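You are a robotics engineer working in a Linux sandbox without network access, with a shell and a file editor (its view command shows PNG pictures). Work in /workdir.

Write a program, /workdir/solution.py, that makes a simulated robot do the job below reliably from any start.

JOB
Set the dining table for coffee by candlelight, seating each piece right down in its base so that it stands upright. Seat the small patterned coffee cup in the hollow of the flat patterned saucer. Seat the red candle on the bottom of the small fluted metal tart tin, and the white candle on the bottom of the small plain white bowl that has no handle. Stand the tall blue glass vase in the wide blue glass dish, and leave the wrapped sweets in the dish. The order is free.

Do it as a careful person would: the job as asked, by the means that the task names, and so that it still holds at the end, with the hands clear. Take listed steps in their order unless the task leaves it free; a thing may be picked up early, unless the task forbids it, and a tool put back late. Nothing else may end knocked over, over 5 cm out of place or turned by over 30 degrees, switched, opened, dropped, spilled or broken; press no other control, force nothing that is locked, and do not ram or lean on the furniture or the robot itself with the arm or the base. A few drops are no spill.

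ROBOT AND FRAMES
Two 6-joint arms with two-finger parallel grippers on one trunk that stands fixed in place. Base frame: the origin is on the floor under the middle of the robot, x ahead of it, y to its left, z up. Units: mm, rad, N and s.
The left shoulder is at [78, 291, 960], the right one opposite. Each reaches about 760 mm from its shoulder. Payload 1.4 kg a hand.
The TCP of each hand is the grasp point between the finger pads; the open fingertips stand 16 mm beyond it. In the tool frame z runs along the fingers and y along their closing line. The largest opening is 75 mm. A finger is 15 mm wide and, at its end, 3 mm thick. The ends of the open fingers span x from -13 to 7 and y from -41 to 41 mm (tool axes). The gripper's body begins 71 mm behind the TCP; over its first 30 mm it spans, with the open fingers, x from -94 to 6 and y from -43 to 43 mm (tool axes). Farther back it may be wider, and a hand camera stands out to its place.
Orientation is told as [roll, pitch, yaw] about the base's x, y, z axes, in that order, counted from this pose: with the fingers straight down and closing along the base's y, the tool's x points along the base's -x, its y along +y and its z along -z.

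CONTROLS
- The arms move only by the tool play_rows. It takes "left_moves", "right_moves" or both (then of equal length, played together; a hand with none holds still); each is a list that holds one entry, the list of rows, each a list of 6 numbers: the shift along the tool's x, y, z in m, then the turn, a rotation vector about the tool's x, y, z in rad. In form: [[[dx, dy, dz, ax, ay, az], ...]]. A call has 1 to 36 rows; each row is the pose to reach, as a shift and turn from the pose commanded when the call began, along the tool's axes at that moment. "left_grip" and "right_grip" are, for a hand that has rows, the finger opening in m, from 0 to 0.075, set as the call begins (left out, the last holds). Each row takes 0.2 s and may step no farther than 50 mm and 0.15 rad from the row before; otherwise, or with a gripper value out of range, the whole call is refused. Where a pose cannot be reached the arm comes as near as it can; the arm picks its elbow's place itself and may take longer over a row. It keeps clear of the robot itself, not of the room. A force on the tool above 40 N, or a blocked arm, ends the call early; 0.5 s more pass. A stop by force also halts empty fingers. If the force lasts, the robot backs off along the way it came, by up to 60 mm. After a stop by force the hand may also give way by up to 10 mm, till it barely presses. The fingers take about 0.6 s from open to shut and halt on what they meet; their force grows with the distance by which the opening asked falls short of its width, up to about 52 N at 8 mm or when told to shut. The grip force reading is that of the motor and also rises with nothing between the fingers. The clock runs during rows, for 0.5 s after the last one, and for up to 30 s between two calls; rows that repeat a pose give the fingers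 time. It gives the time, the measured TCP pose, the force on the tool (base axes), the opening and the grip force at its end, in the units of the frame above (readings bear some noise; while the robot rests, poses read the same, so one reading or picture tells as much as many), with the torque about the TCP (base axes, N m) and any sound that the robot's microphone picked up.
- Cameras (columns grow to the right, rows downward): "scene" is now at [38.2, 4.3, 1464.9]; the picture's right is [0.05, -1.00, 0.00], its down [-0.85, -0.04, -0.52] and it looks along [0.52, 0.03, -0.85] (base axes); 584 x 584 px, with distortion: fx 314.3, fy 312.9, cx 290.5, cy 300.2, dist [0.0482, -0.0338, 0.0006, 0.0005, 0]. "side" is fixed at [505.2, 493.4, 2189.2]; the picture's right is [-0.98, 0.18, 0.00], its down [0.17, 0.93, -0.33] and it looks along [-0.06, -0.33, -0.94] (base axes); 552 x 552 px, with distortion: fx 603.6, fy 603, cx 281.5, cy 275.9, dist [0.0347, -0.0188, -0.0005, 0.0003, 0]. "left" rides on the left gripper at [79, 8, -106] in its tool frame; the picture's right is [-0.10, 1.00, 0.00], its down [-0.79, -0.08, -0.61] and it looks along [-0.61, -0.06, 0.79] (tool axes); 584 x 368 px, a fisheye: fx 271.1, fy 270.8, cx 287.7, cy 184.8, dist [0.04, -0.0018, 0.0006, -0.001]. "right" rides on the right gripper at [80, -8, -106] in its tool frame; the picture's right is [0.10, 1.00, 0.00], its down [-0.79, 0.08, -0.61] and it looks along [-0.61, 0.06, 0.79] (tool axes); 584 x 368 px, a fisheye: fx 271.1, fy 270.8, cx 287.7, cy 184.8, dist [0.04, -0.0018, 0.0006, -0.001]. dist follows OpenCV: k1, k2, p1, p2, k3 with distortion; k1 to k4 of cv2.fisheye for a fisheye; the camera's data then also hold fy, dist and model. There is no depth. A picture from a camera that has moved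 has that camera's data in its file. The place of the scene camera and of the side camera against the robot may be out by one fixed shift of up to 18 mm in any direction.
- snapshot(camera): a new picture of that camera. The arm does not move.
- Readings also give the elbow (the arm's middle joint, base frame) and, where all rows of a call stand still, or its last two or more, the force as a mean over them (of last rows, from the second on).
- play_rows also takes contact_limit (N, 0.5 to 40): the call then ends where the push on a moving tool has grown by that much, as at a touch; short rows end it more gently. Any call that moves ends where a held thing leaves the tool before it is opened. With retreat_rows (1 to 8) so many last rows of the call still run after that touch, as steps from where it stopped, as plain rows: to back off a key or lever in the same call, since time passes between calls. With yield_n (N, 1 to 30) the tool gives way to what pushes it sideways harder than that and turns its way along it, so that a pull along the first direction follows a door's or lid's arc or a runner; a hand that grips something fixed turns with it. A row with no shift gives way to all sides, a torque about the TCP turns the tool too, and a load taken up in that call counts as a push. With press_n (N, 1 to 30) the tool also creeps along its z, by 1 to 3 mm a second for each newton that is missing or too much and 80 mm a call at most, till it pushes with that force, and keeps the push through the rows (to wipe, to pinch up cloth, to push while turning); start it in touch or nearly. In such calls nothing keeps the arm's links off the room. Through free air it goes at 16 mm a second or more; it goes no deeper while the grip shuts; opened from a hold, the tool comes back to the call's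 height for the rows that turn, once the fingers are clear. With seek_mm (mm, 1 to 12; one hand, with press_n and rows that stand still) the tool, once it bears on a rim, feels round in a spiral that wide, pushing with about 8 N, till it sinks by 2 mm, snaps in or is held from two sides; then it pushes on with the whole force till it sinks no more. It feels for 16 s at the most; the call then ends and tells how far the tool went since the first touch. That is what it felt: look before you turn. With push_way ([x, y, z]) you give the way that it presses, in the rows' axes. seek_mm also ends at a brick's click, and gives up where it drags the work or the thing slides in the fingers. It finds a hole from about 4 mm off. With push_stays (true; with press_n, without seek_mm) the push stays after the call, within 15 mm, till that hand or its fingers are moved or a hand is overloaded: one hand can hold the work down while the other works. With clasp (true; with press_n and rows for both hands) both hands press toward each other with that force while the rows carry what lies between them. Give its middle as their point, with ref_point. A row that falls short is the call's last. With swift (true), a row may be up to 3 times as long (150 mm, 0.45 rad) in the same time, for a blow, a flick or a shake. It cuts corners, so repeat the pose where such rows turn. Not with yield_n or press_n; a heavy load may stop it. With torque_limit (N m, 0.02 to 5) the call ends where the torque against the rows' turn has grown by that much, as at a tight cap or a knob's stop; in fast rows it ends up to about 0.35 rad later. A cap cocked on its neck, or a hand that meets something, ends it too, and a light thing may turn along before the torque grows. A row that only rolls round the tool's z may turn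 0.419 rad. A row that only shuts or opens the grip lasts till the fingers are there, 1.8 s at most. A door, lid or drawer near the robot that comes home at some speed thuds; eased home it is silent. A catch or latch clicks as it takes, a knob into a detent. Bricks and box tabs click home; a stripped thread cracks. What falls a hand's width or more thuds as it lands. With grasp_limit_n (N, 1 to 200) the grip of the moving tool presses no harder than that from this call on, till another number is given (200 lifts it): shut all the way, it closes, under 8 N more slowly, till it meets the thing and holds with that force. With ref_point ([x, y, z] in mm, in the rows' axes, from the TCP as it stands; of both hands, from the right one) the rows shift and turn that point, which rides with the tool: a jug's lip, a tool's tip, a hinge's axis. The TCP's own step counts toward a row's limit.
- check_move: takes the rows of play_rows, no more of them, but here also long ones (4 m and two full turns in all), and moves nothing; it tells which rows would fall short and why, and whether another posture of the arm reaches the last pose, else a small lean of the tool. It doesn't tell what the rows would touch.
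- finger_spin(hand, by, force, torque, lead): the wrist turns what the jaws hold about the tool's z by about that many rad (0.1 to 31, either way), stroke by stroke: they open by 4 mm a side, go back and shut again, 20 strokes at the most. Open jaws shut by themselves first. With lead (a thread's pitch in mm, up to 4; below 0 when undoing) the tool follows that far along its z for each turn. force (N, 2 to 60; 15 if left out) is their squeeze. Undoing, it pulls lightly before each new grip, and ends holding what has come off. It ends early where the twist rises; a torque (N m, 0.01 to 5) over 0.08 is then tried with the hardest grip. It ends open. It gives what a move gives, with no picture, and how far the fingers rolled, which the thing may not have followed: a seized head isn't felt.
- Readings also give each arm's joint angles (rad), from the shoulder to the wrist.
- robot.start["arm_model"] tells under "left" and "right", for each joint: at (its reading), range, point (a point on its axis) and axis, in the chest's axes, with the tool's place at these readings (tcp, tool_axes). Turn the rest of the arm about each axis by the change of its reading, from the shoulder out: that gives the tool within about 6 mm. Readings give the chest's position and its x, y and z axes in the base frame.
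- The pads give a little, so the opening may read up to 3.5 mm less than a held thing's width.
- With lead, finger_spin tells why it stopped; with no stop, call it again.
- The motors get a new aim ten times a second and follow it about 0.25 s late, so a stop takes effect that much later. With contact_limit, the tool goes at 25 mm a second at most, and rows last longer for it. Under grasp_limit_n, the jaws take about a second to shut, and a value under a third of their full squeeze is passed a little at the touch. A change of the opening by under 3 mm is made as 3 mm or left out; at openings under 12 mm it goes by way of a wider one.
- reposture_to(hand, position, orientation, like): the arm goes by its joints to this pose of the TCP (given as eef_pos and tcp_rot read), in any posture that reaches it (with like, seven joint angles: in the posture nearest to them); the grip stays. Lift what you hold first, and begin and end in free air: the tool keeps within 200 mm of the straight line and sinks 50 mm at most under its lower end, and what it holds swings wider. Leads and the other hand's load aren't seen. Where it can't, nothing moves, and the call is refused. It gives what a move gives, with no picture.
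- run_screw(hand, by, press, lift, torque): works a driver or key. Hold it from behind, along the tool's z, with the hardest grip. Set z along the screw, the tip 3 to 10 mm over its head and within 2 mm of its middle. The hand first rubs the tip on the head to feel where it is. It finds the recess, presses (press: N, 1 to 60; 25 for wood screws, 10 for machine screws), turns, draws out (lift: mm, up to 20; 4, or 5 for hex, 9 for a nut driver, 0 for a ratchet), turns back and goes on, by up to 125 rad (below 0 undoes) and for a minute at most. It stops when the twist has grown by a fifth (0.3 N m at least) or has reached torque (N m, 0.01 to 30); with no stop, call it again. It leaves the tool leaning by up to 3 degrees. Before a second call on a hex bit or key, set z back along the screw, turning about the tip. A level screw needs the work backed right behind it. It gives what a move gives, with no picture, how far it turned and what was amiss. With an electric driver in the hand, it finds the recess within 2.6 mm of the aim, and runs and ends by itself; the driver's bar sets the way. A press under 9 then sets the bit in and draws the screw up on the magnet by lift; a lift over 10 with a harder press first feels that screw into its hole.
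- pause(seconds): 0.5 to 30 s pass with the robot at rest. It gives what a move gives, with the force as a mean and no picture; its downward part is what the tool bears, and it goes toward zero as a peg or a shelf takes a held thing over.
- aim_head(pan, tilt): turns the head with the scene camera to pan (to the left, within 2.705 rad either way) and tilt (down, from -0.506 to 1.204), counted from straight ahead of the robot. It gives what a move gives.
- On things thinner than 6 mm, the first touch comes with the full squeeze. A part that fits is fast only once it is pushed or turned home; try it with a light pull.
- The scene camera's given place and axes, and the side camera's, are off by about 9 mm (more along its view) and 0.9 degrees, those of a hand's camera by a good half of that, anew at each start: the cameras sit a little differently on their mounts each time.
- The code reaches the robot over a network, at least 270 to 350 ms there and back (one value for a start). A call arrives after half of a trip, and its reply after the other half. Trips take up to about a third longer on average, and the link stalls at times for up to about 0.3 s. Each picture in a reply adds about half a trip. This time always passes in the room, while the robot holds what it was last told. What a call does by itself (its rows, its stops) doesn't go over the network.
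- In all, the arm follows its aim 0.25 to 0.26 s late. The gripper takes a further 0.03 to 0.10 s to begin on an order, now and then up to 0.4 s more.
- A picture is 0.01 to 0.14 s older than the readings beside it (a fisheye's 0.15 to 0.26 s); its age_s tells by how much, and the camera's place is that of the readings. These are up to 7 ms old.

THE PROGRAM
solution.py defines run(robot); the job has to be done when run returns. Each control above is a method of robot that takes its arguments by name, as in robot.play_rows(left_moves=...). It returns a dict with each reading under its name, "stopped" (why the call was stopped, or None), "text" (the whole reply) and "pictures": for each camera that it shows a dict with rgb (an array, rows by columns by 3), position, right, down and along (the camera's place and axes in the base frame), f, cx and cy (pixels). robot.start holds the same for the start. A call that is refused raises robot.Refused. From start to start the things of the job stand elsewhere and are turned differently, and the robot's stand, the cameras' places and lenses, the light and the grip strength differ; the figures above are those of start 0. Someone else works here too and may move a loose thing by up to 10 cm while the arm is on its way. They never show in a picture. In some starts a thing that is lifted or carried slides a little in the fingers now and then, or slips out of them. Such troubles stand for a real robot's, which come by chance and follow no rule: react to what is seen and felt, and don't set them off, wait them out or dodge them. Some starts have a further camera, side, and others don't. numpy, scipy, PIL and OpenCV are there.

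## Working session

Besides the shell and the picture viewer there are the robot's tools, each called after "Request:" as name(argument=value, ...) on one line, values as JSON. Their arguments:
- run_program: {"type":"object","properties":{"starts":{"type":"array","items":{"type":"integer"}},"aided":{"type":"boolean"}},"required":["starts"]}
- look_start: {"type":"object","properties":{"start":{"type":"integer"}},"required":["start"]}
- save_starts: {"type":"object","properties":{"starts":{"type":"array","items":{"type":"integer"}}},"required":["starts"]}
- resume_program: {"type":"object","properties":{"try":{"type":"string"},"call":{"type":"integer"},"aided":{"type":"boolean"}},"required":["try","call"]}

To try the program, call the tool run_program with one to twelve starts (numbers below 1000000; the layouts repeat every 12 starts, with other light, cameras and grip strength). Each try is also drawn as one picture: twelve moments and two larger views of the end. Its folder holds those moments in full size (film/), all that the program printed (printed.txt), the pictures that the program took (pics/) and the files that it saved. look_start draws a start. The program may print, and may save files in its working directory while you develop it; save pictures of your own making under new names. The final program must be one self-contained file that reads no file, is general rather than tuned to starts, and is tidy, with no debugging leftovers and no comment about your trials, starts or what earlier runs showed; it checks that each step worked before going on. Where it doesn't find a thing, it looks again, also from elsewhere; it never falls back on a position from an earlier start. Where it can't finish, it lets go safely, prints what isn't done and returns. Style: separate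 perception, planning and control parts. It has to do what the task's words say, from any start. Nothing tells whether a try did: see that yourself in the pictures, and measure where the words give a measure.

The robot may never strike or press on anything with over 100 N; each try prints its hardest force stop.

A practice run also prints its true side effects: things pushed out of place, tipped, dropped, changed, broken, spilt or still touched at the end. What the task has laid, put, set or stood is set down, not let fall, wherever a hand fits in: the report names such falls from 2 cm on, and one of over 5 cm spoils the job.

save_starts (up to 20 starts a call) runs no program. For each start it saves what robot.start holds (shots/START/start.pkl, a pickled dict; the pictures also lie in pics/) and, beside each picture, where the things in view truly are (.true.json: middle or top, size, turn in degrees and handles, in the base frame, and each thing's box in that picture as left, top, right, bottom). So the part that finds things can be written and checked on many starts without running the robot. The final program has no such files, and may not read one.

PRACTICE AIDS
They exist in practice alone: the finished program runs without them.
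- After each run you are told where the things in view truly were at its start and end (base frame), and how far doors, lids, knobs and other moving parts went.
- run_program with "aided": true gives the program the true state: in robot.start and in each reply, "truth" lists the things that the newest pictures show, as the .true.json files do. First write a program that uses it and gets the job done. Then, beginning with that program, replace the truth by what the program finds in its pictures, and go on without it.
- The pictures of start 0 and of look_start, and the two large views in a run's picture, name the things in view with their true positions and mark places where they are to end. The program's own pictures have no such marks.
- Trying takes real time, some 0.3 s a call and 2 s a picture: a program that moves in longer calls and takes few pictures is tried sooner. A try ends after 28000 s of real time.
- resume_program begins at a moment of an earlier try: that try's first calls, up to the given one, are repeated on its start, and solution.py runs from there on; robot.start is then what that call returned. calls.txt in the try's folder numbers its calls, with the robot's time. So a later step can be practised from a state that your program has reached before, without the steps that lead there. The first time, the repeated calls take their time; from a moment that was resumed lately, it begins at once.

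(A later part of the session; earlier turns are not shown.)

```bash
cd /workdir && cat src/b_vision.py
```

```text
# ======================================================================================
# Perception: outlines in one picture
# ======================================================================================

DIRECTIONS = 12                 # edge directions told apart in a search


class Picture:
    """An image with its lens, the best known pose of its camera, and what hides parts of it."""

    def __init__(self, data):
        self.image = cv2.GaussianBlur(data["rgb"].astype(np.float32), (0, 0), 0.7)
        self.size = np.array(self.image.shape[1::-1])
        self.eye = np.array(data["position"], float)
        self.frame = orthonormal(np.array([data["right"], data["down"], data["along"]]).T)
        self.focal = np.array([data["f"], data.get("fy", data["f"])])
        self.centre = np.array([data["cx"], data["cy"]])
        self.dist = np.array(data.get("dist", np.zeros(5)), float)
        self.fisheye = data.get("model") == "fisheye"
        self.blocked = np.zeros(self.image.shape[:2], np.uint8)
        if self.fisheye:
            rows, columns = np.indices(self.blocked.shape)
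            self.blocked[np.hypot(columns - self.centre[0], rows - self.centre[1]) > 1.05 * self.focal[0]] = 1

    def project(self, points):
        x, y, z = np.moveaxis((points - self.eye) @ self.frame, -1, 0)
        k = self.dist
        if self.fisheye:
            r = np.hypot(x, y) + 1e-9
            t = np.arctan2(r, z)
            t2 = np.minimum(t * t, 4)
            scale = t * (1 + t2 * (k[0] + t2 * (k[1] + t2 * (k[2] + t2 * k[3])))) / r
            return np.stack([x * scale, y * scale], -1) * self.focal + self.centre
        z = np.maximum(z, 1.0)
        x, y = x / z, y / z
        r2 = np.minimum(x * x + y * y, 2.2)
        scale = 1 + r2 * (k[0] + r2 * (k[1] + r2 * k[4]))
        return np.stack([x * scale + 2 * k[2] * x * y + k[3] * (r2 + 2 * x * x),
                         y * scale + 2 * k[3] * x * y + k[2] * (r2 + 2 * y * y)], -1) * self.focal + self.centre

    def project_with_rates(self, points):
        pixels = self.project(points + np.vstack([np.zeros(3), 0.01 * np.eye(3)])[:, None])
        return pixels[0], np.moveaxis(pixels[1:] - pixels[0], 0, -1) / 0.01

    def ray(self, pixel):
        lens = np.array([[self.focal[0], 0, self.centre[0]], [0, self.focal[1], self.centre[1]], [0, 0, 1]])
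        undistort = cv2.fisheye.undistortPoints if self.fisheye else cv2.undistortPoints
        x, y = undistort(np.array(pixel, float).reshape(1, 1, 2), lens, self.dist)[0, 0]
        return self.frame @ unit(np.array([x, y, 1]))

    def mm_per_pixel(self, point):
        return np.linalg.norm(point - self.eye) / self.focal[0]

    def sample(self, pixels):
        grid = np.atleast_2d(pixels[..., 0]).astype(np.float32), np.atleast_2d(pixels[..., 1]).astype(np.float32)
        colours = cv2.remap(self.image, *grid, cv2.INTER_LINEAR, borderMode=cv2.BORDER_REPLICATE)
        return colours.reshape(pixels.shape[:-1] + (3,))

    def shows(self, pixels):
        inside = np.all((pixels > 4) & (pixels < self.size - 5), -1)
        index = np.clip(np.round(pixels), 0, self.size - 1).astype(int)
        return inside & (self.blocked[index[..., 1], index[..., 0]] == 0)

    def block(self, points, margin):
        """Leave out the part of the image that the hull of these points covers."""
        pixels = np.round(np.clip(self.project(np.asarray(points, float)), -3000, 3000)).astype(np.int32)
        hull = cv2.convexHull(pixels)
        cv2.fillConvexPoly(self.blocked, hull, 1)
        cv2.polylines(self.blocked, [hull], True, 1, 2 * margin + 1)

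    def block_spheres(self, centres, radii):
        ahead = (centres - self.eye) @ self.frame[:, 2] > 0.55 * np.linalg.norm(centres - self.eye, axis=1)
        for centre, radius, pixel in zip(centres[ahead], radii[ahead], self.project(centres[ahead])):
            way = unit(centre - self.eye)
            size = (radius + 8) / self.mm_per_pixel(centre) / (1 if self.fisheye else way @ self.frame[:, 2]) ** 1.5
            cv2.circle(self.blocked, tuple(int(v) for v in np.round(pixel)), int(size) + 2, 1, -1)

    @cached_property
    def cloth(self):
        """Colour of the tablecloth."""
        x, y = np.meshgrid(np.arange(400, 1100, 15.0), np.arange(-650, 650, 15.0))
        pixels = self.project(np.stack([x, y, np.full_like(x, TABLE)], -1).reshape(-1, 3))
        colours = self.sample(pixels)[self.shows(pixels)]
        colours = colours[(colours.min(1) > 0.7 * colours.max(1)) & (colours.min(1) > 70) & (colours.max(1) < 250)]
        return np.median(colours, 0) if len(colours) > 20 else np.full(3, 180.0)

    @cached_property
    def _gradients(self):
        gx, gy = cv2.Sobel(self.image, -1, 1, 0) / 8, cv2.Sobel(self.image, -1, 0, 1) / 8
        return (gx * gx).sum(2), (gx * gy).sum(2), (gy * gy).sum(2)

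    @cached_property
    def grain(self):
        """Size of the gradients that the image noise makes."""
        xx, _, yy = self._gradients
        return float(np.sqrt(np.percentile((xx + yy)[(self.blocked == 0) & (self.image.max(2) < 245)], 30)))

    @cached_property
    def edges(self):
        """For each direction, how surely each pixel lies on a crisp edge with that normal (0 to 1)."""
        xx, xy, yy = self._gradients
        maps = []
        for angle in np.arange(DIRECTIONS) * np.pi / DIRECTIONS:
            c, s = np.cos(angle), np.sin(angle)
            power = np.maximum(xx * c * c + 2 * xy * c * s + yy * s * s, 0).astype(np.float32)
            slope = np.sqrt(power)
            before, after = (cv2.warpAffine(slope, np.array([[1, 0, d * c], [0, 1, d * s]]), slope.shape[::-1])
                             for d in (-2.3, 2.3))
            crisp = np.maximum(slope - 1.5 * np.minimum(before, after), 0)
            strength = crisp ** 2 / (crisp ** 2 + (1.8 + self.grain) ** 2)
            maps.append(cv2.GaussianBlur(strength * (power / (xx + yy + 1e-6)) ** 4, (0, 0), 0.9))
        return np.array(maps) * (self.blocked == 0)


def hidden_by(shape, points, eye, margin):
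    """Which points the shape hides from the eye, all in the shape's own frame."""
    z, r = np.array(shape.profile).T
    ways = eye - points
    lengths = np.linalg.norm(ways, axis=1, keepdims=True)
    ways = ways / lengths
    span = np.hypot(r.max(), z[-1] / 2) + abs(margin)
    nearest = ((UP * z[-1] / 2 - points) * ways).sum(1, keepdims=True)
    probes = points[:, None] + ways[:, None] * np.clip(nearest + np.linspace(-span, span, 40), 0, lengths)[..., None]

    def inside(p):
        return ((p[..., 2] > -margin) & (p[..., 2] < z[-1] + margin)
                & (np.hypot(p[..., 0], p[..., 1]) < np.interp(p[..., 2], z, r) + margin))

    hidden = inside(probes).any(1)
    if shape.seat is not None and margin > 0:
        exits = points + ways * ((z[-1] - points[:, 2]) / np.maximum(ways[:, 2], 1e-3))[:, None]
        hidden &= ~(inside(points) & (np.hypot(exits[:, 0], exits[:, 1]) < r[-1] - 2 * margin))
    return hidden


def contour(shape, eye, step):
    """Points, tangents and a painted-line flag along the edges that show from the eye (own frame)."""
    z, r = np.array(shape.profile).T
    facing = azimuth(eye)
    slopes = np.diff(r) / np.diff(z)
    grazing = np.arccos(np.clip((r[:-1] + slopes * (eye[2] - z[:-1])) / max(np.hypot(*eye[:2]), 1e-6), -1, 1))
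    bounds = np.r_[np.pi * (eye[2] < 0), grazing, np.pi * (eye[2] > z[-1])]

    def arc(height, radius, start, end, painted=0):
        count = int(round(abs(end - start) * radius / step))
        off = start + (end - start) * (np.arange(count) + 0.5) / max(count, 1)
        angles = facing + np.r_[off, -off]
        return np.c_[radius * heading(angles) + height * UP, heading(angles + np.pi / 2), np.full(2 * count, painted)]

    def flank(i, angle):
        start, end = r[i] * heading(angle) + z[i] * UP, r[i + 1] * heading(angle) + z[i + 1] * UP
        count = max(1, int(round(np.linalg.norm(end - start) / step)))
        share = (np.arange(count)[:, None] + 0.5) / count
        return np.c_[start + share * (end - start), np.tile(unit(end - start), (count, 1)), np.zeros(count)]

    convex = np.r_[True, np.diff(slopes) < 0, True]
    parts = [arc(z[i], r[i], bounds[i], bounds[i + 1]) for i in np.flatnonzero(convex)]
    parts += [flank(i, facing + sign * a) for i, a in enumerate(grazing) if 0 < a < np.pi for sign in (1, -1)]
    rows = np.vstack(parts)
    rows = rows[~hidden_by(shape, rows[:, :3], eye, -0.6)]
    if eye[2] > z[-1]:
        rows = np.vstack([rows, arc(*shape.lip, 0, grazing[-1])])
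        if shape.line:
            rows = np.vstack([rows, arc(*shape.line, 0, np.pi, 1)])
    return rows[:, :3], rows[:, 3:6], rows[:, 6] > 0


def unhidden(picture, points, others):
    seen = np.ones(len(points), bool)
    for name, pose in others.items():
        frame = pose.frame
        seen &= ~hidden_by(SHAPES[name], (points - pose.foot) @ frame, (picture.eye - pose.foot) @ frame, 2.0)
    return seen


class Outline:
    """The edge points of a thing at a pose that are in view, and how they move with it."""

    def __init__(self, picture, name, pose, others):
        shape, frame = SHAPES[name], pose.frame
        step = max(2.5 * picture.mm_per_pixel(pose.at(shape.middle)), shape.radius / 25)
        local, tangents, painted = contour(shape, (picture.eye - pose.foot) @ frame, step)
        points = local @ frame.T + pose.foot
        pixels, rates = picture.project_with_rates(points)
        seen = picture.shows(pixels)
        seen[seen] = unhidden(picture, points[seen], others)
        along = unit(np.einsum("nij,nj->ni", rates, tangents @ frame.T))
        self.whole = pixels
        self.share = seen.mean() if len(seen) else 0.0
        self.points, self.pixels, self.painted = points[seen], pixels[seen], painted[seen]
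        self.normals = np.c_[-along[:, 1], along[:, 0]][seen]
        self.rates = np.einsum("ni,nij->nj", self.normals, rates[seen])
        self.radial = (unit(local * [1, 1, 0]) @ frame.T)[seen]

    def __len__(self):
        return len(self.points)

    def match_map(self, picture, reach):
        """The mean edge evidence along the outline for each shift of up to reach pixels."""
        bins = np.round(np.arctan2(self.normals[:, 1], self.normals[:, 0]) / np.pi * DIRECTIONS).astype(int)
        total = np.zeros((2 * reach + 1, 2 * reach + 1), np.float32)
        for k, (x, y) in zip(bins % DIRECTIONS, np.round(self.pixels).astype(int)):
            left, top = max(x - reach, 0), max(y - reach, 0)
            patch = picture.edges[k, top:y + reach + 1, left:x + reach + 1]
            left, top = left - x + reach, top - y + reach
            total[top:top + patch.shape[0], left:left + patch.shape[1]] += patch
        return total / max(len(self), 1)


def cross_sections(picture, pixels, normals, offsets):
    """Colours across edge points, at the given offsets along their normals."""
    along = np.c_[normals[:, 1], -normals[:, 0]]
    line = pixels[:, None] + normals[:, None] * offsets[:, None]
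    return sum(picture.sample(line + k * along[:, None]) for k in (-1, 0, 1)) / 3


def best_peaks(response, offsets, reach):
    """For each row the offset and the height of its strongest peak, near ones preferred."""
    peak = np.zeros(response.shape, bool)
    peak[:, 1:-1] = (response[:, 1:-1] >= response[:, 2:]) & (response[:, 1:-1] >= response[:, :-2])
    merit = peak * np.sqrt(response) * np.exp(-0.5 * (offsets / (0.8 * reach)) ** 2)
    rows, i = np.arange(len(response)), np.clip(merit.argmax(1), 1, len(offsets) - 2)
    before, top, after = response[rows, i - 1], response[rows, i], response[rows, i + 1]
    between = np.clip(0.5 * (before - after) / np.minimum(before - 2 * top + after, -1e-6), -0.5, 0.5)
    return offsets[i] + between * (offsets[1] - offsets[0]), top * peak[rows, i]


def nearest_edges(picture, outline, reach):
    """How far along its normal each outline point finds an edge, and how much that edge counts."""
    offsets = np.arange(-reach - 2, reach + 2.01, 0.5)
    colours = cross_sections(picture, outline.pixels, outline.normals, offsets)
    step = np.linalg.norm(colours[:, 5:-3] - colours[:, 3:-5], axis=2)
    red = colours[..., 0]
    trough = np.maximum((red[:, 8:] + red[:, :-8]) / 2 - red[:, 4:-4], 0)
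    shift, strength = best_peaks(np.where(outline.painted[:, None], trough, step), offsets[4:-4], reach)
    return shift, np.minimum(strength / (10 + 3 * picture.grain), 1) ** 2


@dataclass
class Fit:
    """A thing fitted to a picture: normal equations are for a shift of its middle and a turn about it."""
    pose: Pose
    score: float
    share: float
    normal: np.ndarray
    pull: np.ndarray


def fit_outline(picture, name, guess, others, spread, start=None, reaches=(5, 4, 3, 2.5, 2.5)):
    """Fit a thing's pose near a guess whose 6 x 6 covariance is spread; None if too little shows."""
    middle = SHAPES[name].middle
    pose, swell = start or guess, 0.0
    prior = np.zeros((7, 7))
    prior[:6, :6] = np.linalg.inv(spread)
    swell_prior = 1 / (0.3 + 0.2 * picture.mm_per_pixel(guess.foot)) ** 2
    for reach in reaches:
        outline = Outline(picture, name, pose, others)
        if len(outline) < 12:
            return None
        widening = (outline.rates * outline.radial).sum(1)
        shift, weight = nearest_edges(picture, outline, reach)
        miss = shift - swell * widening
        agreement = weight / (1 + (miss / (reach / 2.5)) ** 2)
        trust = agreement * min(1.0, 40 / len(outline))
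        rates = np.c_[outline.rates, np.cross(outline.points - pose.at(middle), outline.rates), widening]
        normal, pull = rates.T @ (rates * trust[:, None]), rates.T @ (trust * shift)
        normal[6, 6] += swell_prior
        step = np.linalg.solve(normal + prior, pull - prior @ np.r_[pose.step_from(guess, middle), 0])
        pose, swell = pose.moved(step, middle), step[6]
    coupling = normal[:6, 6] / normal[6, 6]
    normal, pull = normal[:6, :6] - np.outer(coupling, normal[6, :6]), pull[:6] - coupling * pull[6]
    outline = Outline(picture, name, pose, others)
    score = float(outline.match_map(picture, 1).max())
    return Fit(pose, score, outline.share, normal, pull - normal @ step[:6])


def spread_of(across, height, lean):
    return np.diag(np.square([across, across, height, lean, lean, lean]))


def shifted_pose(picture, name, pose, shift):
    """The pose at the same height whose middle shows shifted by so many pixels; None above the horizon."""
    middle = pose.at(SHAPES[name].middle)
    way = picture.ray(picture.project(middle) + shift)
    distance = np.linalg.norm(middle - picture.eye)
    level = (middle[2] - picture.eye[2]) / way[2] if abs(way[2]) > 1e-6 else distance
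    return Pose(pose.foot + picture.eye + way * np.clip(level, 0.9 * distance, 1.1 * distance) - middle, pose.axis)


def peak_shifts(scores, count):
    """The best few local maxima of a square map, as (score, shift from its middle)."""
    rows, columns = np.nonzero(scores == ndimage.maximum_filter(scores, 5))
    order = np.argsort(-scores[rows, columns])[:count]
    return [(scores[rows[i], columns[i]], np.array([columns[i], rows[i]]) - len(scores) // 2) for i in order]


def track(picture, name, guess, others, spread, reach=12):
    """Fit a thing that should show within reach pixels of where the guess puts it."""
    outline = Outline(picture, name, guess, others)
    if len(outline) < 12 or outline.share < 0.25:
        return None
    scores = outline.match_map(picture, reach)
    off = np.arange(-reach, reach + 1) / reach
    _, shift = peak_shifts(scores * (1 - 0.1 * (off[:, None] ** 2 + off ** 2)), 1)[0]
    return fit_outline(picture, name, guess, others, spread, shifted_pose(picture, name, guess, shift))


def colour_shares(picture, name, pose, others):
    """The shares of each kind of colour within a thing's outline, and in a band around it."""
    hull = cv2.convexHull(np.round(Outline(picture, name, pose, {}).whole).astype(np.int32))
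    inside = np.zeros(picture.blocked.shape, np.uint8)
    cv2.fillConvexPoly(inside, hull, 1)
    band = int(np.clip(8 / picture.mm_per_pixel(pose.foot), 3, 10))
    around = cv2.dilate(inside, np.ones((2 * band + 3,) * 2, np.uint8)) - cv2.dilate(inside, np.ones((3, 3), np.uint8))
    inside = cv2.erode(inside, np.ones((3, 3), np.uint8))
    free = (picture.blocked == 0).astype(np.uint8)
    for other, where in others.items():
        if SHAPES[other].seat is None and gap(where.foot, picture.eye) < gap(pose.foot, picture.eye) + 15:
            cover = np.round(Outline(picture, other, where, {}).whole).astype(np.int32)
            cv2.fillConvexPoly(free, cv2.convexHull(cover), 0)
    within, beside = (picture.image[(region & free) > 0] / picture.cloth for region in (inside, around))
    if len(within) < 10 or len(beside) < 10:
        return None
    light = np.clip(np.percentile(beside.min(1), 70), 0.6, 1.5)

    def shares(colours):
        red, green, blue = (colours / light).T + 0.02
        top, low = np.max([red, green, blue], 0), np.min([red, green, blue], 0)
        kinds = {"blue": (blue > 1.25 * red) & (blue > 1.25 * green),
                 "red": (red > 1.6 * green) & (red > 1.5 * blue) & (red > 0.35),
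                 "cream": (blue < 0.93 * red) & (blue > 0.7 * red) & (green > 0.88 * red) & (red > 0.75),
                 "dark": (top < 0.68) & (low > 0.7 * top),
                 "pale": (top >= 0.68) & (low > 0.8 * top),
                 "painted": ((blue > 1.05 * red) | (red > 1.09 * green) | (green > 1.06 * red)) & (top > 0.55)}
        return {kind: float(mask.mean()) for kind, mask in kinds.items()}

    return shares(within), shares(beside)


LOOKS = {
    "vase": lambda own, near: own["blue"] > 0.55 and near["blue"] < 0.8,
    "dish": lambda own, near: own["blue"] > 0.45 and near["blue"] < 0.3,
    "red candle": lambda own, near: own["red"] > 0.55 and near["red"] < 0.3,
    "white candle": lambda own, near: own["cream"] > 0.5 and own["painted"] < 0.1,
    "cup": lambda own, near: own["blue"] < 0.1 and own["red"] < 0.1 and 0.03 < own["painted"] < 0.45,
    "tin": lambda own, near: own["dark"] > 0.4 and own["painted"] < 0.04 and near["dark"] < 0.55,
    "saucer": lambda own, near: own["pale"] > 0.75 and 0.02 < own["painted"] < 0.4,
    "bowl": lambda own, near: own["pale"] > 0.5 and own["painted"] < 0.25 and own["cream"] < 0.6,
}


def looks_like(picture, name, pose, others):
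    shares = colour_shares(picture, name, pose, others)
    return shares is not None and LOOKS[name](*shares)


def overlaps(name, pose, others):
    """Whether a thing at this pose would stand in another, its own piece or base aside."""
    for other, where in others.items():
        if BASE_OF.get(name) != other and BASE_OF.get(other) != name and where.foot[2] < TABLE + 15:
            if gap(pose.foot, where.foot) < 0.75 * (SHAPES[name].radius + SHAPES[other].radius):
                return True
    return False


def search(picture, name, template, others, middle, extent, spread):
    """Fits of a thing that lies like the template within extent of middle; the best come first."""
    height = SHAPES[name].middle
    tile = 0.16 * np.linalg.norm(np.r_[middle[:2], TABLE] - picture.eye)
    leads = []
    for dx in np.arange(-np.ceil(extent[0] / tile), np.ceil(extent[0] / tile) + 1) * tile:
        for dy in np.arange(-np.ceil(extent[1] / tile), np.ceil(extent[1] / tile) + 1) * tile:
            pose = Pose(np.array([middle[0] + dx, middle[1] + dy, template.foot[2]]), template.axis)
            if gap(pose.foot, picture.eye) < 40 + SHAPES[name].radius and picture.eye[2] < TABLE + 300:
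                continue
            outline = Outline(picture, name, pose, {})
            if outline.share < 0.3 or len(outline) < 12:
                continue
            reach = int(np.clip(0.6 * tile / picture.mm_per_pixel(pose.at(height)), 8, 45))
            for score, shift in peak_shifts(outline.match_map(picture, reach) * outline.share ** 0.5, 3):
                leads.append((score, shifted_pose(picture, name, pose, shift)))
    tried, fits = [], []
    for _, pose in sorted(leads, key=lambda lead: -lead[0])[:150]:
        if any(gap(pose.foot, foot) < 10 for foot in tried) or overlaps(name, pose, others):
            continue
        tried.append(pose.foot)
        if len(tried) < 60 and looks_like(picture, name, pose, others):
            fit = fit_outline(picture, name, pose, others, spread)
            if fit and fit.share > 0.45 and looks_like(picture, name, fit.pose, others):
                fits.append(fit)
            if len(fits) == 4:
                break
    return sorted(fits, key=lambda fit: -fit.score)


def handle_evidence(picture, pose, angles):
    """For each direction, how much the picture speaks for the cup's golden handle lying that way."""
    heights, radii = np.array(CUP_HANDLE).T
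    local = heading(angles)[:, None] * radii[:, None] + UP * heights[:, None]
    points = (local @ pose.frame.T + pose.foot).reshape(-1, 3)
    pixels = picture.project(points)
    seen = picture.shows(pixels) & unhidden(picture, points, {"cup": pose})
    red, green, blue = (picture.sample(pixels) / picture.cloth).T + 0.02
    golden = np.clip(((red + green) / 2 - blue) / red / 0.3, 0, 1) * (green > 0.6 * red) * (green < 1.05 * red)
    return (seen * (golden - 0.3)).reshape(len(angles), -1).mean(1)


def finger_points(opening):
    """Points along both fingers' outlines, their tangents, and which finger each is on (tool axes)."""
    points, tangents, signs = [], [], []
    for sign in (1, -1):
        corners = (FINGER_EDGE + [0, opening / 2, 0]) * [1, sign, 1]
        for start, end in zip(corners, corners[1:]):
            count = max(3, int(np.linalg.norm(end - start) / 3))
            points += [start + (end - start) * (i + 0.5) / count for i in range(count)]
            tangents += [end - start] * count
            signs += [sign] * count
    return np.array(points), np.array(tangents), np.array(signs)


def fit_fingers(picture, opening):
    """Correct the pose of a hand camera, given in tool axes, by the dark fingers; tells how well they fit."""
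    points, tangents, signs = finger_points(opening)
    eye, frame = picture.eye.copy(), picture.frame.copy()
    prior = np.diag(1 / np.square([6, 6, 6, 0.005, 0.005, 0.005]))
    for reach in (22, 18, 14, 10, 7, 5, 4, 3, 2.5, 2.5):
        pixels, rates = picture.project_with_rates(points)
        along = unit(np.einsum("nij,nj->ni", rates, tangents))
        inward = np.c_[-along[:, 1], along[:, 0]] * signs[:, None]
        offsets = np.arange(-reach - 2, reach + 2.01, 0.5)
        grey = cross_sections(picture, pixels, inward, offsets).max(2)
        darkening = np.maximum(grey[:, 3:-5] - grey[:, 5:-3], 0) * np.clip((135 - grey[:, 8:]) / 30, 0, 1)
        shift, strength = best_peaks(darkening, offsets[4:-4], reach)
        weight = np.minimum(strength / 25, 1) ** 2 / (1 + (shift / (reach / 3)) ** 2)
        across = np.einsum("ni,nij->nj", inward, rates)
        rows = -np.c_[across, np.cross(points - picture.eye, across)]
        off = np.r_[picture.eye - eye, turn_of(picture.frame @ frame.T)]
        step = np.linalg.solve(rows.T @ (rows * weight[:, None]) + prior, rows.T @ (weight * shift) - prior @ off)
        picture.eye, picture.frame = picture.eye + step[:3], turn(step[3:]) @ picture.frame
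    near_tip = points[:, 2] > -15
    return min(weight[near_tip & (signs == sign)].mean() for sign in (1, -1))


def block_gripper(picture, tcp, frame, opening):
    """Mark what the hand itself covers in the picture of its own camera."""
    for sign in (1, -1):
        finger = (np.vstack([FINGER_EDGE, [[-80, 3, -60], [6, 25, -66], [6, 0, -60]]]) + [0, opening / 2, 0])
        finger = finger * [1, sign, 1]
        picture.block(finger[1:6] @ frame.T + tcp, 3)
        picture.block(finger[[0, 1, 5, 6, 7, 8, 9, 10, 11]] @ frame.T + tcp, 4)
    body = [[x, y, z] for x, z in ((9, -55), (9, -80), (-20, -135), (-90, -55)) for y in np.linspace(-45, 45, 5)]
    picture.block(np.array(body) @ frame.T + tcp, 4)


def realign(picture, things):
    """Turn a hand camera that may be some degrees off so that the things fall on their edges."""
    frame, reach, best = picture.frame, 44, (-1.0, picture.frame)
    for roll in np.radians(np.arange(-7.5, 7.6, 1.5)):
        picture.frame = frame @ turn([0, 0, roll])
        total = np.zeros((2 * reach + 1, 2 * reach + 1))
        for name, pose in things.items():
            outline = Outline(picture, name, pose, {})
            if len(outline) >= 12:
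                scores = outline.match_map(picture, reach)
                scores = 0.7 * ndimage.maximum_filter(scores, 9) + 0.3 * scores
                total += scores ** 2 * min(len(outline), 80) ** 0.5
        score, (dx, dy) = peak_shifts(total, 1)[0]
        if score > best[0]:
            best = score, picture.frame @ turn([dy / picture.focal[1], -dx / picture.focal[0], 0])
    picture.frame = best[1]
```

```bash
cd /workdir && cat src/c_survey.py src/d_lookout.py
```

```text
# ======================================================================================
# Perception: all pictures together
# ======================================================================================

ARM_ERRORS = [0.04] * 6 + [0.02] * 3 + [3.0] * 3        # joint offsets, sag under gravity, shift of the shoulder
ARM_WOBBLE = np.array([1.5, 1.5, 2, 4, 4, 4]) / 1000    # what these leave unexplained in one posture
SCENE_ERRORS = [12.0] * 3 + [0.015] * 3
SCENE_WOBBLE = np.array([0.3] * 3 + [0.0005] * 3)
ON_TABLE = (60, 60, 0.3, 0.003, 0.003, 0.003)           # how free a thing is to differ from its first pose
NUDGED = (3, 3, 0.3, 0.003, 0.003, 0.003)
SET_DOWN = (5, 5, 2, 0.06, 0.06, 0.06)


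class Unknown:
    """Numbers that the survey adjusts; sigma tells how far from zero they are likely to be."""

    def __init__(self, sigma):
        self.sigma = np.array(sigma, float)
        self.value = np.zeros(len(self.sigma))


class Mark:
    """A thing for as long as it stays put."""

    def __init__(self, name, pose, freedom):
        self.name, self.first, self.drift = name, pose, Unknown(freedom)

    @property
    def pose(self):
        return self.first.moved(self.drift.value, SHAPES[self.name].middle)


class TrueArm:
    """An arm as it truly is, which is some degrees from how its motors read."""

    def __init__(self, side, chain):
        self.side, self.chain = side, chain
        self.errors = Unknown(ARM_ERRORS)
        self.mount = None           # the camera's place and axes in tool axes
        self.last_shot = None

    def offset_rates(self, q):
        """How the joint offsets and the sag terms add to the joint angles."""
        tcp, _, points, axes = self.chain.forward(q)
        weight = (points[..., 4:5, :] + tcp[..., None, :]) / 2
        levers = (np.cross(weight - points, -UP) * axes).sum(-1) / 400
        return np.concatenate([np.eye(6) + 0 * levers[..., None], levers[..., None] * np.eye(6)[:, 1:4]], -1)

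    def offsets(self, q):
        offsets = self.offset_rates(q) @ self.errors.value[:9]
        if self.last_shot is not None:
            nearness = np.exp(-np.square((q - self.last_shot.q) / 0.4).sum(-1, keepdims=True))
            offsets = offsets + nearness * self.last_shot.wobble.value
        return offsets

    def pose(self, q):
        """The true TCP, tool axes and joint places for read joint angles."""
        tcp, frame, points, _ = self.chain.forward(q + self.offsets(q))
        return tcp + self.errors.value[9:], frame, points

    def reading_for(self, tcp, frame, seed=None):
        """The joint angles to be read with the tool truly at these poses, and whether they exist."""
        true, met = self.chain.inverse(tcp - self.errors.value[9:], frame, seed)
        q = true - self.offsets(true)
        return true - self.offsets(q), met


class Shot:
    """One picture in the survey: what it shows and where its camera was."""

    def __init__(self, errors, wobble):
        self.errors, self.wobble, self.sightings = errors, Unknown(wobble), []


class SceneShot(Shot):
    def __init__(self, errors, picture, looseness):
        super().__init__(errors, looseness * SCENE_WOBBLE)
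        self.eye, self.frame = picture.eye, picture.frame

    def camera(self):
        """The camera's place and axes, and how they shift and turn with errors and wobble."""
        error = self.errors.value + self.wobble.value
        return self.eye + error[:3], turn(error[3:]) @ self.frame, np.hstack([np.eye(6), np.eye(6)])


class HandShot(Shot):
    def __init__(self, arm, q, looseness):
        super().__init__(arm.errors, looseness * ARM_WOBBLE)
        self.arm, self.q, self.offset_rates = arm, q, arm.offset_rates(q)

    def camera(self):
        true = self.q + self.offset_rates @ self.errors.value[:9] + self.wobble.value
        tcp, frame, points, axes = self.arm.chain.forward(true)
        eye = tcp + frame @ self.arm.mount[0]
        rates = np.c_[np.cross(axes, eye - points), axes].T
        rates = np.hstack([rates @ self.offset_rates, np.eye(6, 3), rates])
        return eye + self.errors.value[9:], frame @ self.arm.mount[1], rates


def softened(fit):
    """A fit's normal equations, allowing for errors in the shapes that no picture averages out."""
    damping = np.linalg.inv(np.eye(6) + fit.normal @ spread_of(0.3, 0.3, 0.015))
    normal = damping @ fit.normal
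    return (normal + normal.T) / 2, damping @ fit.pull


def view_rates(mark, eye, rates):
    """How a mark shifts and turns against a camera with the shot's errors, its wobble and the mark's drift."""
    lever = np.eye(6)
    lever[:3, 3:] = -skew(mark.pose.at(SHAPES[mark.name].middle) - eye)
    return np.hstack([-lever @ rates, np.eye(6)])


class Sighting:
    """A mark as one picture shows it, kept in the camera's axes."""

    def __init__(self, mark, fit, picture):
        normal, pull = softened(fit)
        root = np.linalg.cholesky(normal + np.linalg.inv(spread_of(300, 300, 3)))
        self.mark, self.seen = mark, fit.pose.within(picture.eye, picture.frame)
        self.root, self.target = root.T @ turned_twice(picture.frame), np.linalg.solve(root, pull)

    def miss(self, eye, frame):
        """The disagreement with the survey, in units of this sighting's own uncertainty."""
        step = self.mark.pose.within(eye, frame).step_from(self.seen, SHAPES[self.mark.name].middle)
        return self.root @ step - self.target


class Survey:
    """Adjusts the places of the things and the errors of arms and cameras to all sightings."""

    def __init__(self):
        self.scene_errors = Unknown(SCENE_ERRORS)
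        self.marks, self.shots = {}, []
        self._columns, self._covariance = {}, None

    @property
    def things(self):
        return {name: mark.pose for name, mark in self.marks.items()}

    def place(self, name, pose, freedom=ON_TABLE):
        self.marks[name] = Mark(name, pose, freedom)
        return self.marks[name]

    def all_marks(self):
        """The marks of now and of earlier."""
        return [*self.marks.values(), *(sighting.mark for shot in self.shots for sighting in shot.sightings)]

    def _columns_of(self, shot, mark):
        return np.concatenate([self._columns[unknown] for unknown in (shot.errors, shot.wobble, mark.drift)])

    def solve(self, rounds=4):
        unknowns = [unknown for shot in self.shots for unknown in (shot.errors, shot.wobble)]
        unknowns = list(dict.fromkeys(unknowns + [mark.drift for mark in self.all_marks()]))
        ends = np.cumsum([len(unknown.sigma) for unknown in unknowns])
        self._columns = dict(zip(unknowns, np.split(np.arange(ends[-1]), ends[:-1])))
        stiffness = np.concatenate([unknown.sigma for unknown in unknowns]) ** -2
        for leniency in 12 * 6.0 ** np.arange(rounds)[::-1]:
            values = np.concatenate([unknown.value for unknown in unknowns])
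            normal, pull = np.diag(stiffness), -stiffness * values
            for shot in self.shots:
                eye, frame, rates = shot.camera()
                for sighting in shot.sightings:
                    miss = sighting.miss(eye, frame)
                    rows = sighting.root @ turned_twice(frame.T) @ view_rates(sighting.mark, eye, rates)
                    weight = 1 / (1 + miss @ miss / (leniency if shot is self.shots[-1] else 12))
                    columns = self._columns_of(shot, sighting.mark)
                    normal[np.ix_(columns, columns)] += weight * rows.T @ rows
                    pull[columns] -= weight * rows.T @ miss
            self._covariance = np.linalg.inv(normal)
            values = values + self._covariance @ pull
            for unknown, columns in self._columns.items():
                unknown.value = values[columns]

    def spread(self, shot, mark):
        """Covariance of a mark's shift and turn against the camera of a shot."""
        eye, _, rates = shot.camera()
        rates, columns = view_rates(mark, eye, rates), self._columns_of(shot, mark)
        return rates @ self._covariance[np.ix_(columns, columns)] @ rates.T


# ======================================================================================
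# Perception: looking
# ======================================================================================

SLIDE = np.diag(np.square([6, 1, 6, 0.04, 0.12, 0.04]))         # how a piece may slide in the fingers (tool axes)
TABLE_TOP = np.array([640.0, 0.0]), (260, 620)                  # middle and half size of where things may stand
SURE, LIKELY = 0.3, 0.24                                        # outline scores for a new find and an expected one


class Held:
    """A piece in the fingers, with its pose in tool axes."""

    def __init__(self, name, pose):
        self.name, self.pose, self.slid = name, pose, False
        self._anchor, self._spread = pose, spread_of(1, 1, 0.02)

    def observe(self, picture, tcp, frame, others, tool_spread):
        """Follow the piece in a picture; tells whether it showed."""
        axes, middle = turned_twice(frame), SHAPES[self.name].middle
        anchor = self._anchor.carried(tcp, frame)
        firm, loose = (axes @ spread @ axes.T + tool_spread for spread in (self._spread, self._spread + SLIDE))
        reach = int(np.clip(14 / picture.mm_per_pixel(tcp), 6, 30))
        fit = track(picture, self.name, anchor, others, loose, reach)
        if fit is None or fit.score < LIKELY:
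            return False
        normal, pull = softened(fit)
        off = fit.pose.step_from(anchor, middle)

        def settled(spread):
            stiffness = np.linalg.inv(spread)
            step = np.linalg.solve(normal + stiffness, pull - stiffness @ off)
            cost = step @ normal @ step - 2 * pull @ step + (step + off) @ stiffness @ (step + off)
            return cost, fit.pose.moved(step, middle).within(tcp, frame), np.linalg.inv(normal + stiffness)

        (firm_cost, self.pose, _), (loose_cost, slid_pose, slid_spread) = settled(firm), settled(loose)
        if firm_cost > loose_cost + 12:
            self._anchor = self.pose = slid_pose
            self._spread, self.slid = axes.T @ slid_spread @ axes + spread_of(0.5, 0.5, 0.01), True
        return True


class Lookout:
    """Takes pictures and keeps the survey up to date with them."""

    def __init__(self, robot, arms):
        self.robot, self.arms, self.survey = robot, arms, Survey()
        self.handle_angles = np.radians(np.arange(0, 360, 5))
        self.handle_votes = {}
        self.overview = None
        self._head_turned = False
        self._given_mounts, self._finger_fits = {}, {side: [] for side in arms}
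        for side, arm in arms.items():
            camera = Picture(robot.start["pictures"][side])
            tcp, frame, _, _ = arm.chain.forward(arm.q)
            arm.true.mount = self._given_mounts[side] = (camera.eye - tcp) @ frame, frame.T @ camera.frame

    @property
    def handle(self):
        """The direction of the cup's handle, or None."""
        votes = self.handle_votes.get(self.survey.marks.get("cup"))
        return None if votes is None else self.handle_angles[ndimage.gaussian_filter1d(votes, 1, mode="wrap").argmax()]

    def aim_head(self, pan, tilt):
        self.robot.aim_head(pan=pan, tilt=tilt)
        self._head_turned = (pan, tilt) != HEAD_AHEAD

    def look(self, camera, *wanted):
        """Take a picture; wanted things are searched for if they are not where they were. Returns what it shows."""
        picture = Picture(self.robot.snapshot(camera=camera)["pictures"][camera])
        shot = self._scene_shot(picture) if camera == "scene" else self._hand_shot(picture, self.arms[camera])
        self.survey.shots.append(shot)
        self._adjust(picture, shot, rounds=1)
        self._block_arms(picture, camera)
        if camera != "scene" and not self.calibrated(camera):
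            realign(picture, self.survey.things)
        seen = self._follow_held(picture, camera)
        self._follow_marks(picture, shot, wanted)
        self._find(picture, shot, [name for name in wanted if self._is_missing(picture, shot, name)])
        seen |= {sighting.mark.name for sighting in shot.sightings}
        if "cup" in seen and "cup" in self.survey.marks:
            self._vote_on_handle(picture)
        if camera == "scene":
            self.overview = picture
        elif shot.sightings:
            self.arms[camera].true.last_shot = shot
        return seen

    def calibrated(self, side):
        return any(len(shot.sightings) >= 3 for shot in self.survey.shots if shot.errors is self.arms[side].true.errors)

    def is_bare(self, foot, radius):
        """Whether the last scene picture shows nothing but cloth around this place."""
        points = foot + np.vstack([share * radius * heading(np.arange(25) / 4) for share in (0.3, 0.6, 1.0)])
        pixels = self.overview.project(points)
        seen = self.overview.shows(pixels) & unhidden(self.overview, points, self.survey.things)
        colours = self.overview.sample(pixels)[seen] / self.overview.cloth
        foreign = (colours.min(1) < 0.6 * colours.max(1)) | (colours.max(1) < 0.4)
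        return seen.mean() > 0.6 and foreign.sum() <= 1

    def _scene_shot(self, picture):
        return SceneShot(self.survey.scene_errors, picture, 15 if self._head_turned else 1)

    def _hand_shot(self, picture, arm):
        eye, axes = self._given_mounts[arm.side]
        frame = picture.frame @ axes.T
        arm.read_pose(picture.eye - frame @ eye, frame)
        if arm.held is None and len(self._finger_fits[arm.side]) < 4:
            self._calibrate_mount(picture, arm)
        heavy = arm.held is not None and arm.held.name == "vase"
        return HandShot(arm.true, arm.q, 4 if heavy else 1)

    def _calibrate_mount(self, picture, arm):
        picture.eye, picture.frame = self._given_mounts[arm.side]
        quality = fit_fingers(picture, arm.width)
        if quality > 0.25:
            fits = self._finger_fits[arm.side]
            fits.append((picture.eye, picture.frame))
            arm.true.mount = np.median([eye for eye, _ in fits], 0), orthonormal(np.median([f for _, f in fits], 0))

    def _adjust(self, picture, shot, rounds=4):
        self.survey.solve(rounds)
        picture.eye, picture.frame, _ = shot.camera()

    def _block_arms(self, picture, camera):
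        for side, arm in self.arms.items():
            if side == camera:
                block_gripper(picture, *self._tool_behind(picture, arm), arm.width)
            else:
                picture.block_spheres(*arm_spheres(side, arm.width, *arm.true.pose(arm.q)))

    @staticmethod
    def _tool_behind(picture, arm):
        """The TCP and tool axes of the hand whose camera took the picture."""
        frame = picture.frame @ arm.true.mount[1].T
        return picture.eye - frame @ arm.true.mount[0], frame

    def _tool_in(self, picture, arm):
        tcp, frame, _ = arm.true.pose(arm.q)
        own = np.linalg.norm(picture.eye - tcp - frame @ arm.true.mount[0]) < 50
        return self._tool_behind(picture, arm) if own else (tcp, frame)

    def _others(self, picture, name):
        """The poses of all things but one, those in the hands included."""
        things = self.survey.things
        for arm in self.arms.values():
            if arm.held:
                things[arm.held.name] = arm.held.pose.carried(*self._tool_in(picture, arm))
        things.pop(name, None)
        return things

    def _follow_held(self, picture, camera):
        seen = set()
        for side, arm in self.arms.items():
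            if arm.held and camera in (side, "scene"):
                tool_spread = spread_of(3, 3, 0.02) * (camera == "scene")
                others = self._others(picture, arm.held.name)
                if arm.held.observe(picture, *self._tool_in(picture, arm), others, tool_spread):
                    seen.add(arm.held.name)
        return seen

    def _follow_marks(self, picture, shot, wanted):
        """Sight the marks where they are expected, once more if that shifts the view, and note which have moved."""
        for _ in range(3):
            fits = {mark: fit for mark in self.survey.marks.values() if (fit := self._track(picture, shot, mark))}
            shot.sightings = [Sighting(mark, fit, picture) for mark, fit in fits.items()]
            feet = {mark: picture.project(mark.pose.foot) for mark in fits}
            self._adjust(picture, shot)
            if all(np.linalg.norm(picture.project(mark.pose.foot) - pixel) < 4 for mark, pixel in feet.items()):
                break
        for sighting in list(shot.sightings):
            if np.linalg.norm(sighting.miss(picture.eye, picture.frame)) > 5:
                shot.sightings.remove(sighting)

    def _track(self, picture, shot, mark):
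        spread = self.survey.spread(shot, mark)
        _, rates = picture.project_with_rates(mark.pose.foot[None])
        doubt = np.sqrt(np.linalg.eigvalsh(rates[0] @ spread[:3, :3] @ rates[0].T).max())
        fit = track(picture, mark.name, mark.pose, self._others(picture, mark.name),
                    spread + spread_of(1.5, 1.5, 0.015), int(np.clip(2.5 * doubt + 3, 4, 16)))
        return fit if fit and fit.score > LIKELY and fit.share > 0.3 else None

    def _is_missing(self, picture, shot, name):
        """Whether a thing is unknown, or should show plainly and does not."""
        if any(arm.held and arm.held.name == name for arm in self.arms.values()):
            return False
        mark = self.survey.marks.get(name)
        return mark is None or (all(sighting.mark is not mark for sighting in shot.sightings)
                                and Outline(picture, name, mark.pose, self._others(picture, name)).share > 0.4)

    def _find(self, picture, shot, names):
        """Search for these things and give each the place that suits it best."""
        places, scores = [], {}
        for name in names:
            others = {other: pose for other, pose in self._others(picture, name).items() if other not in names}
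            area = (self.survey.marks[name].pose.foot, (130, 130)) if name in self.survey.marks else TABLE_TOP
            for fit in search(picture, name, Pose(TABLE * UP), others, *area, spread_of(15, 6, 0.03))[::-1]:
                if fit.score > SURE:
                    same = [i for i, foot in enumerate(places) if gap(foot, fit.pose.foot) < 40]
                    places += [] if same else [fit.pose.foot]
                    scores[name, same[0] if same else len(places) - 1] = fit
        table = [[scores[name, i].score if (name, i) in scores else 0 for i in range(len(places))] for name in names]
        if places:
            for row, i in zip(*linear_sum_assignment(table, maximize=True)):
                if fit := scores.get((names[row], i)):
                    mark = self.survey.place(names[row], Pose(np.r_[fit.pose.foot[:2], TABLE]))
                    shot.sightings.append(Sighting(mark, fit, picture))
            self._adjust(picture, shot)

    def _vote_on_handle(self, picture):
        mark = self.survey.marks["cup"]
        votes = handle_evidence(picture, mark.pose, self.handle_angles) / picture.mm_per_pixel(mark.pose.foot) ** 0.5
        self.handle_votes[mark] = self.handle_votes.get(mark, 0) + votes
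```

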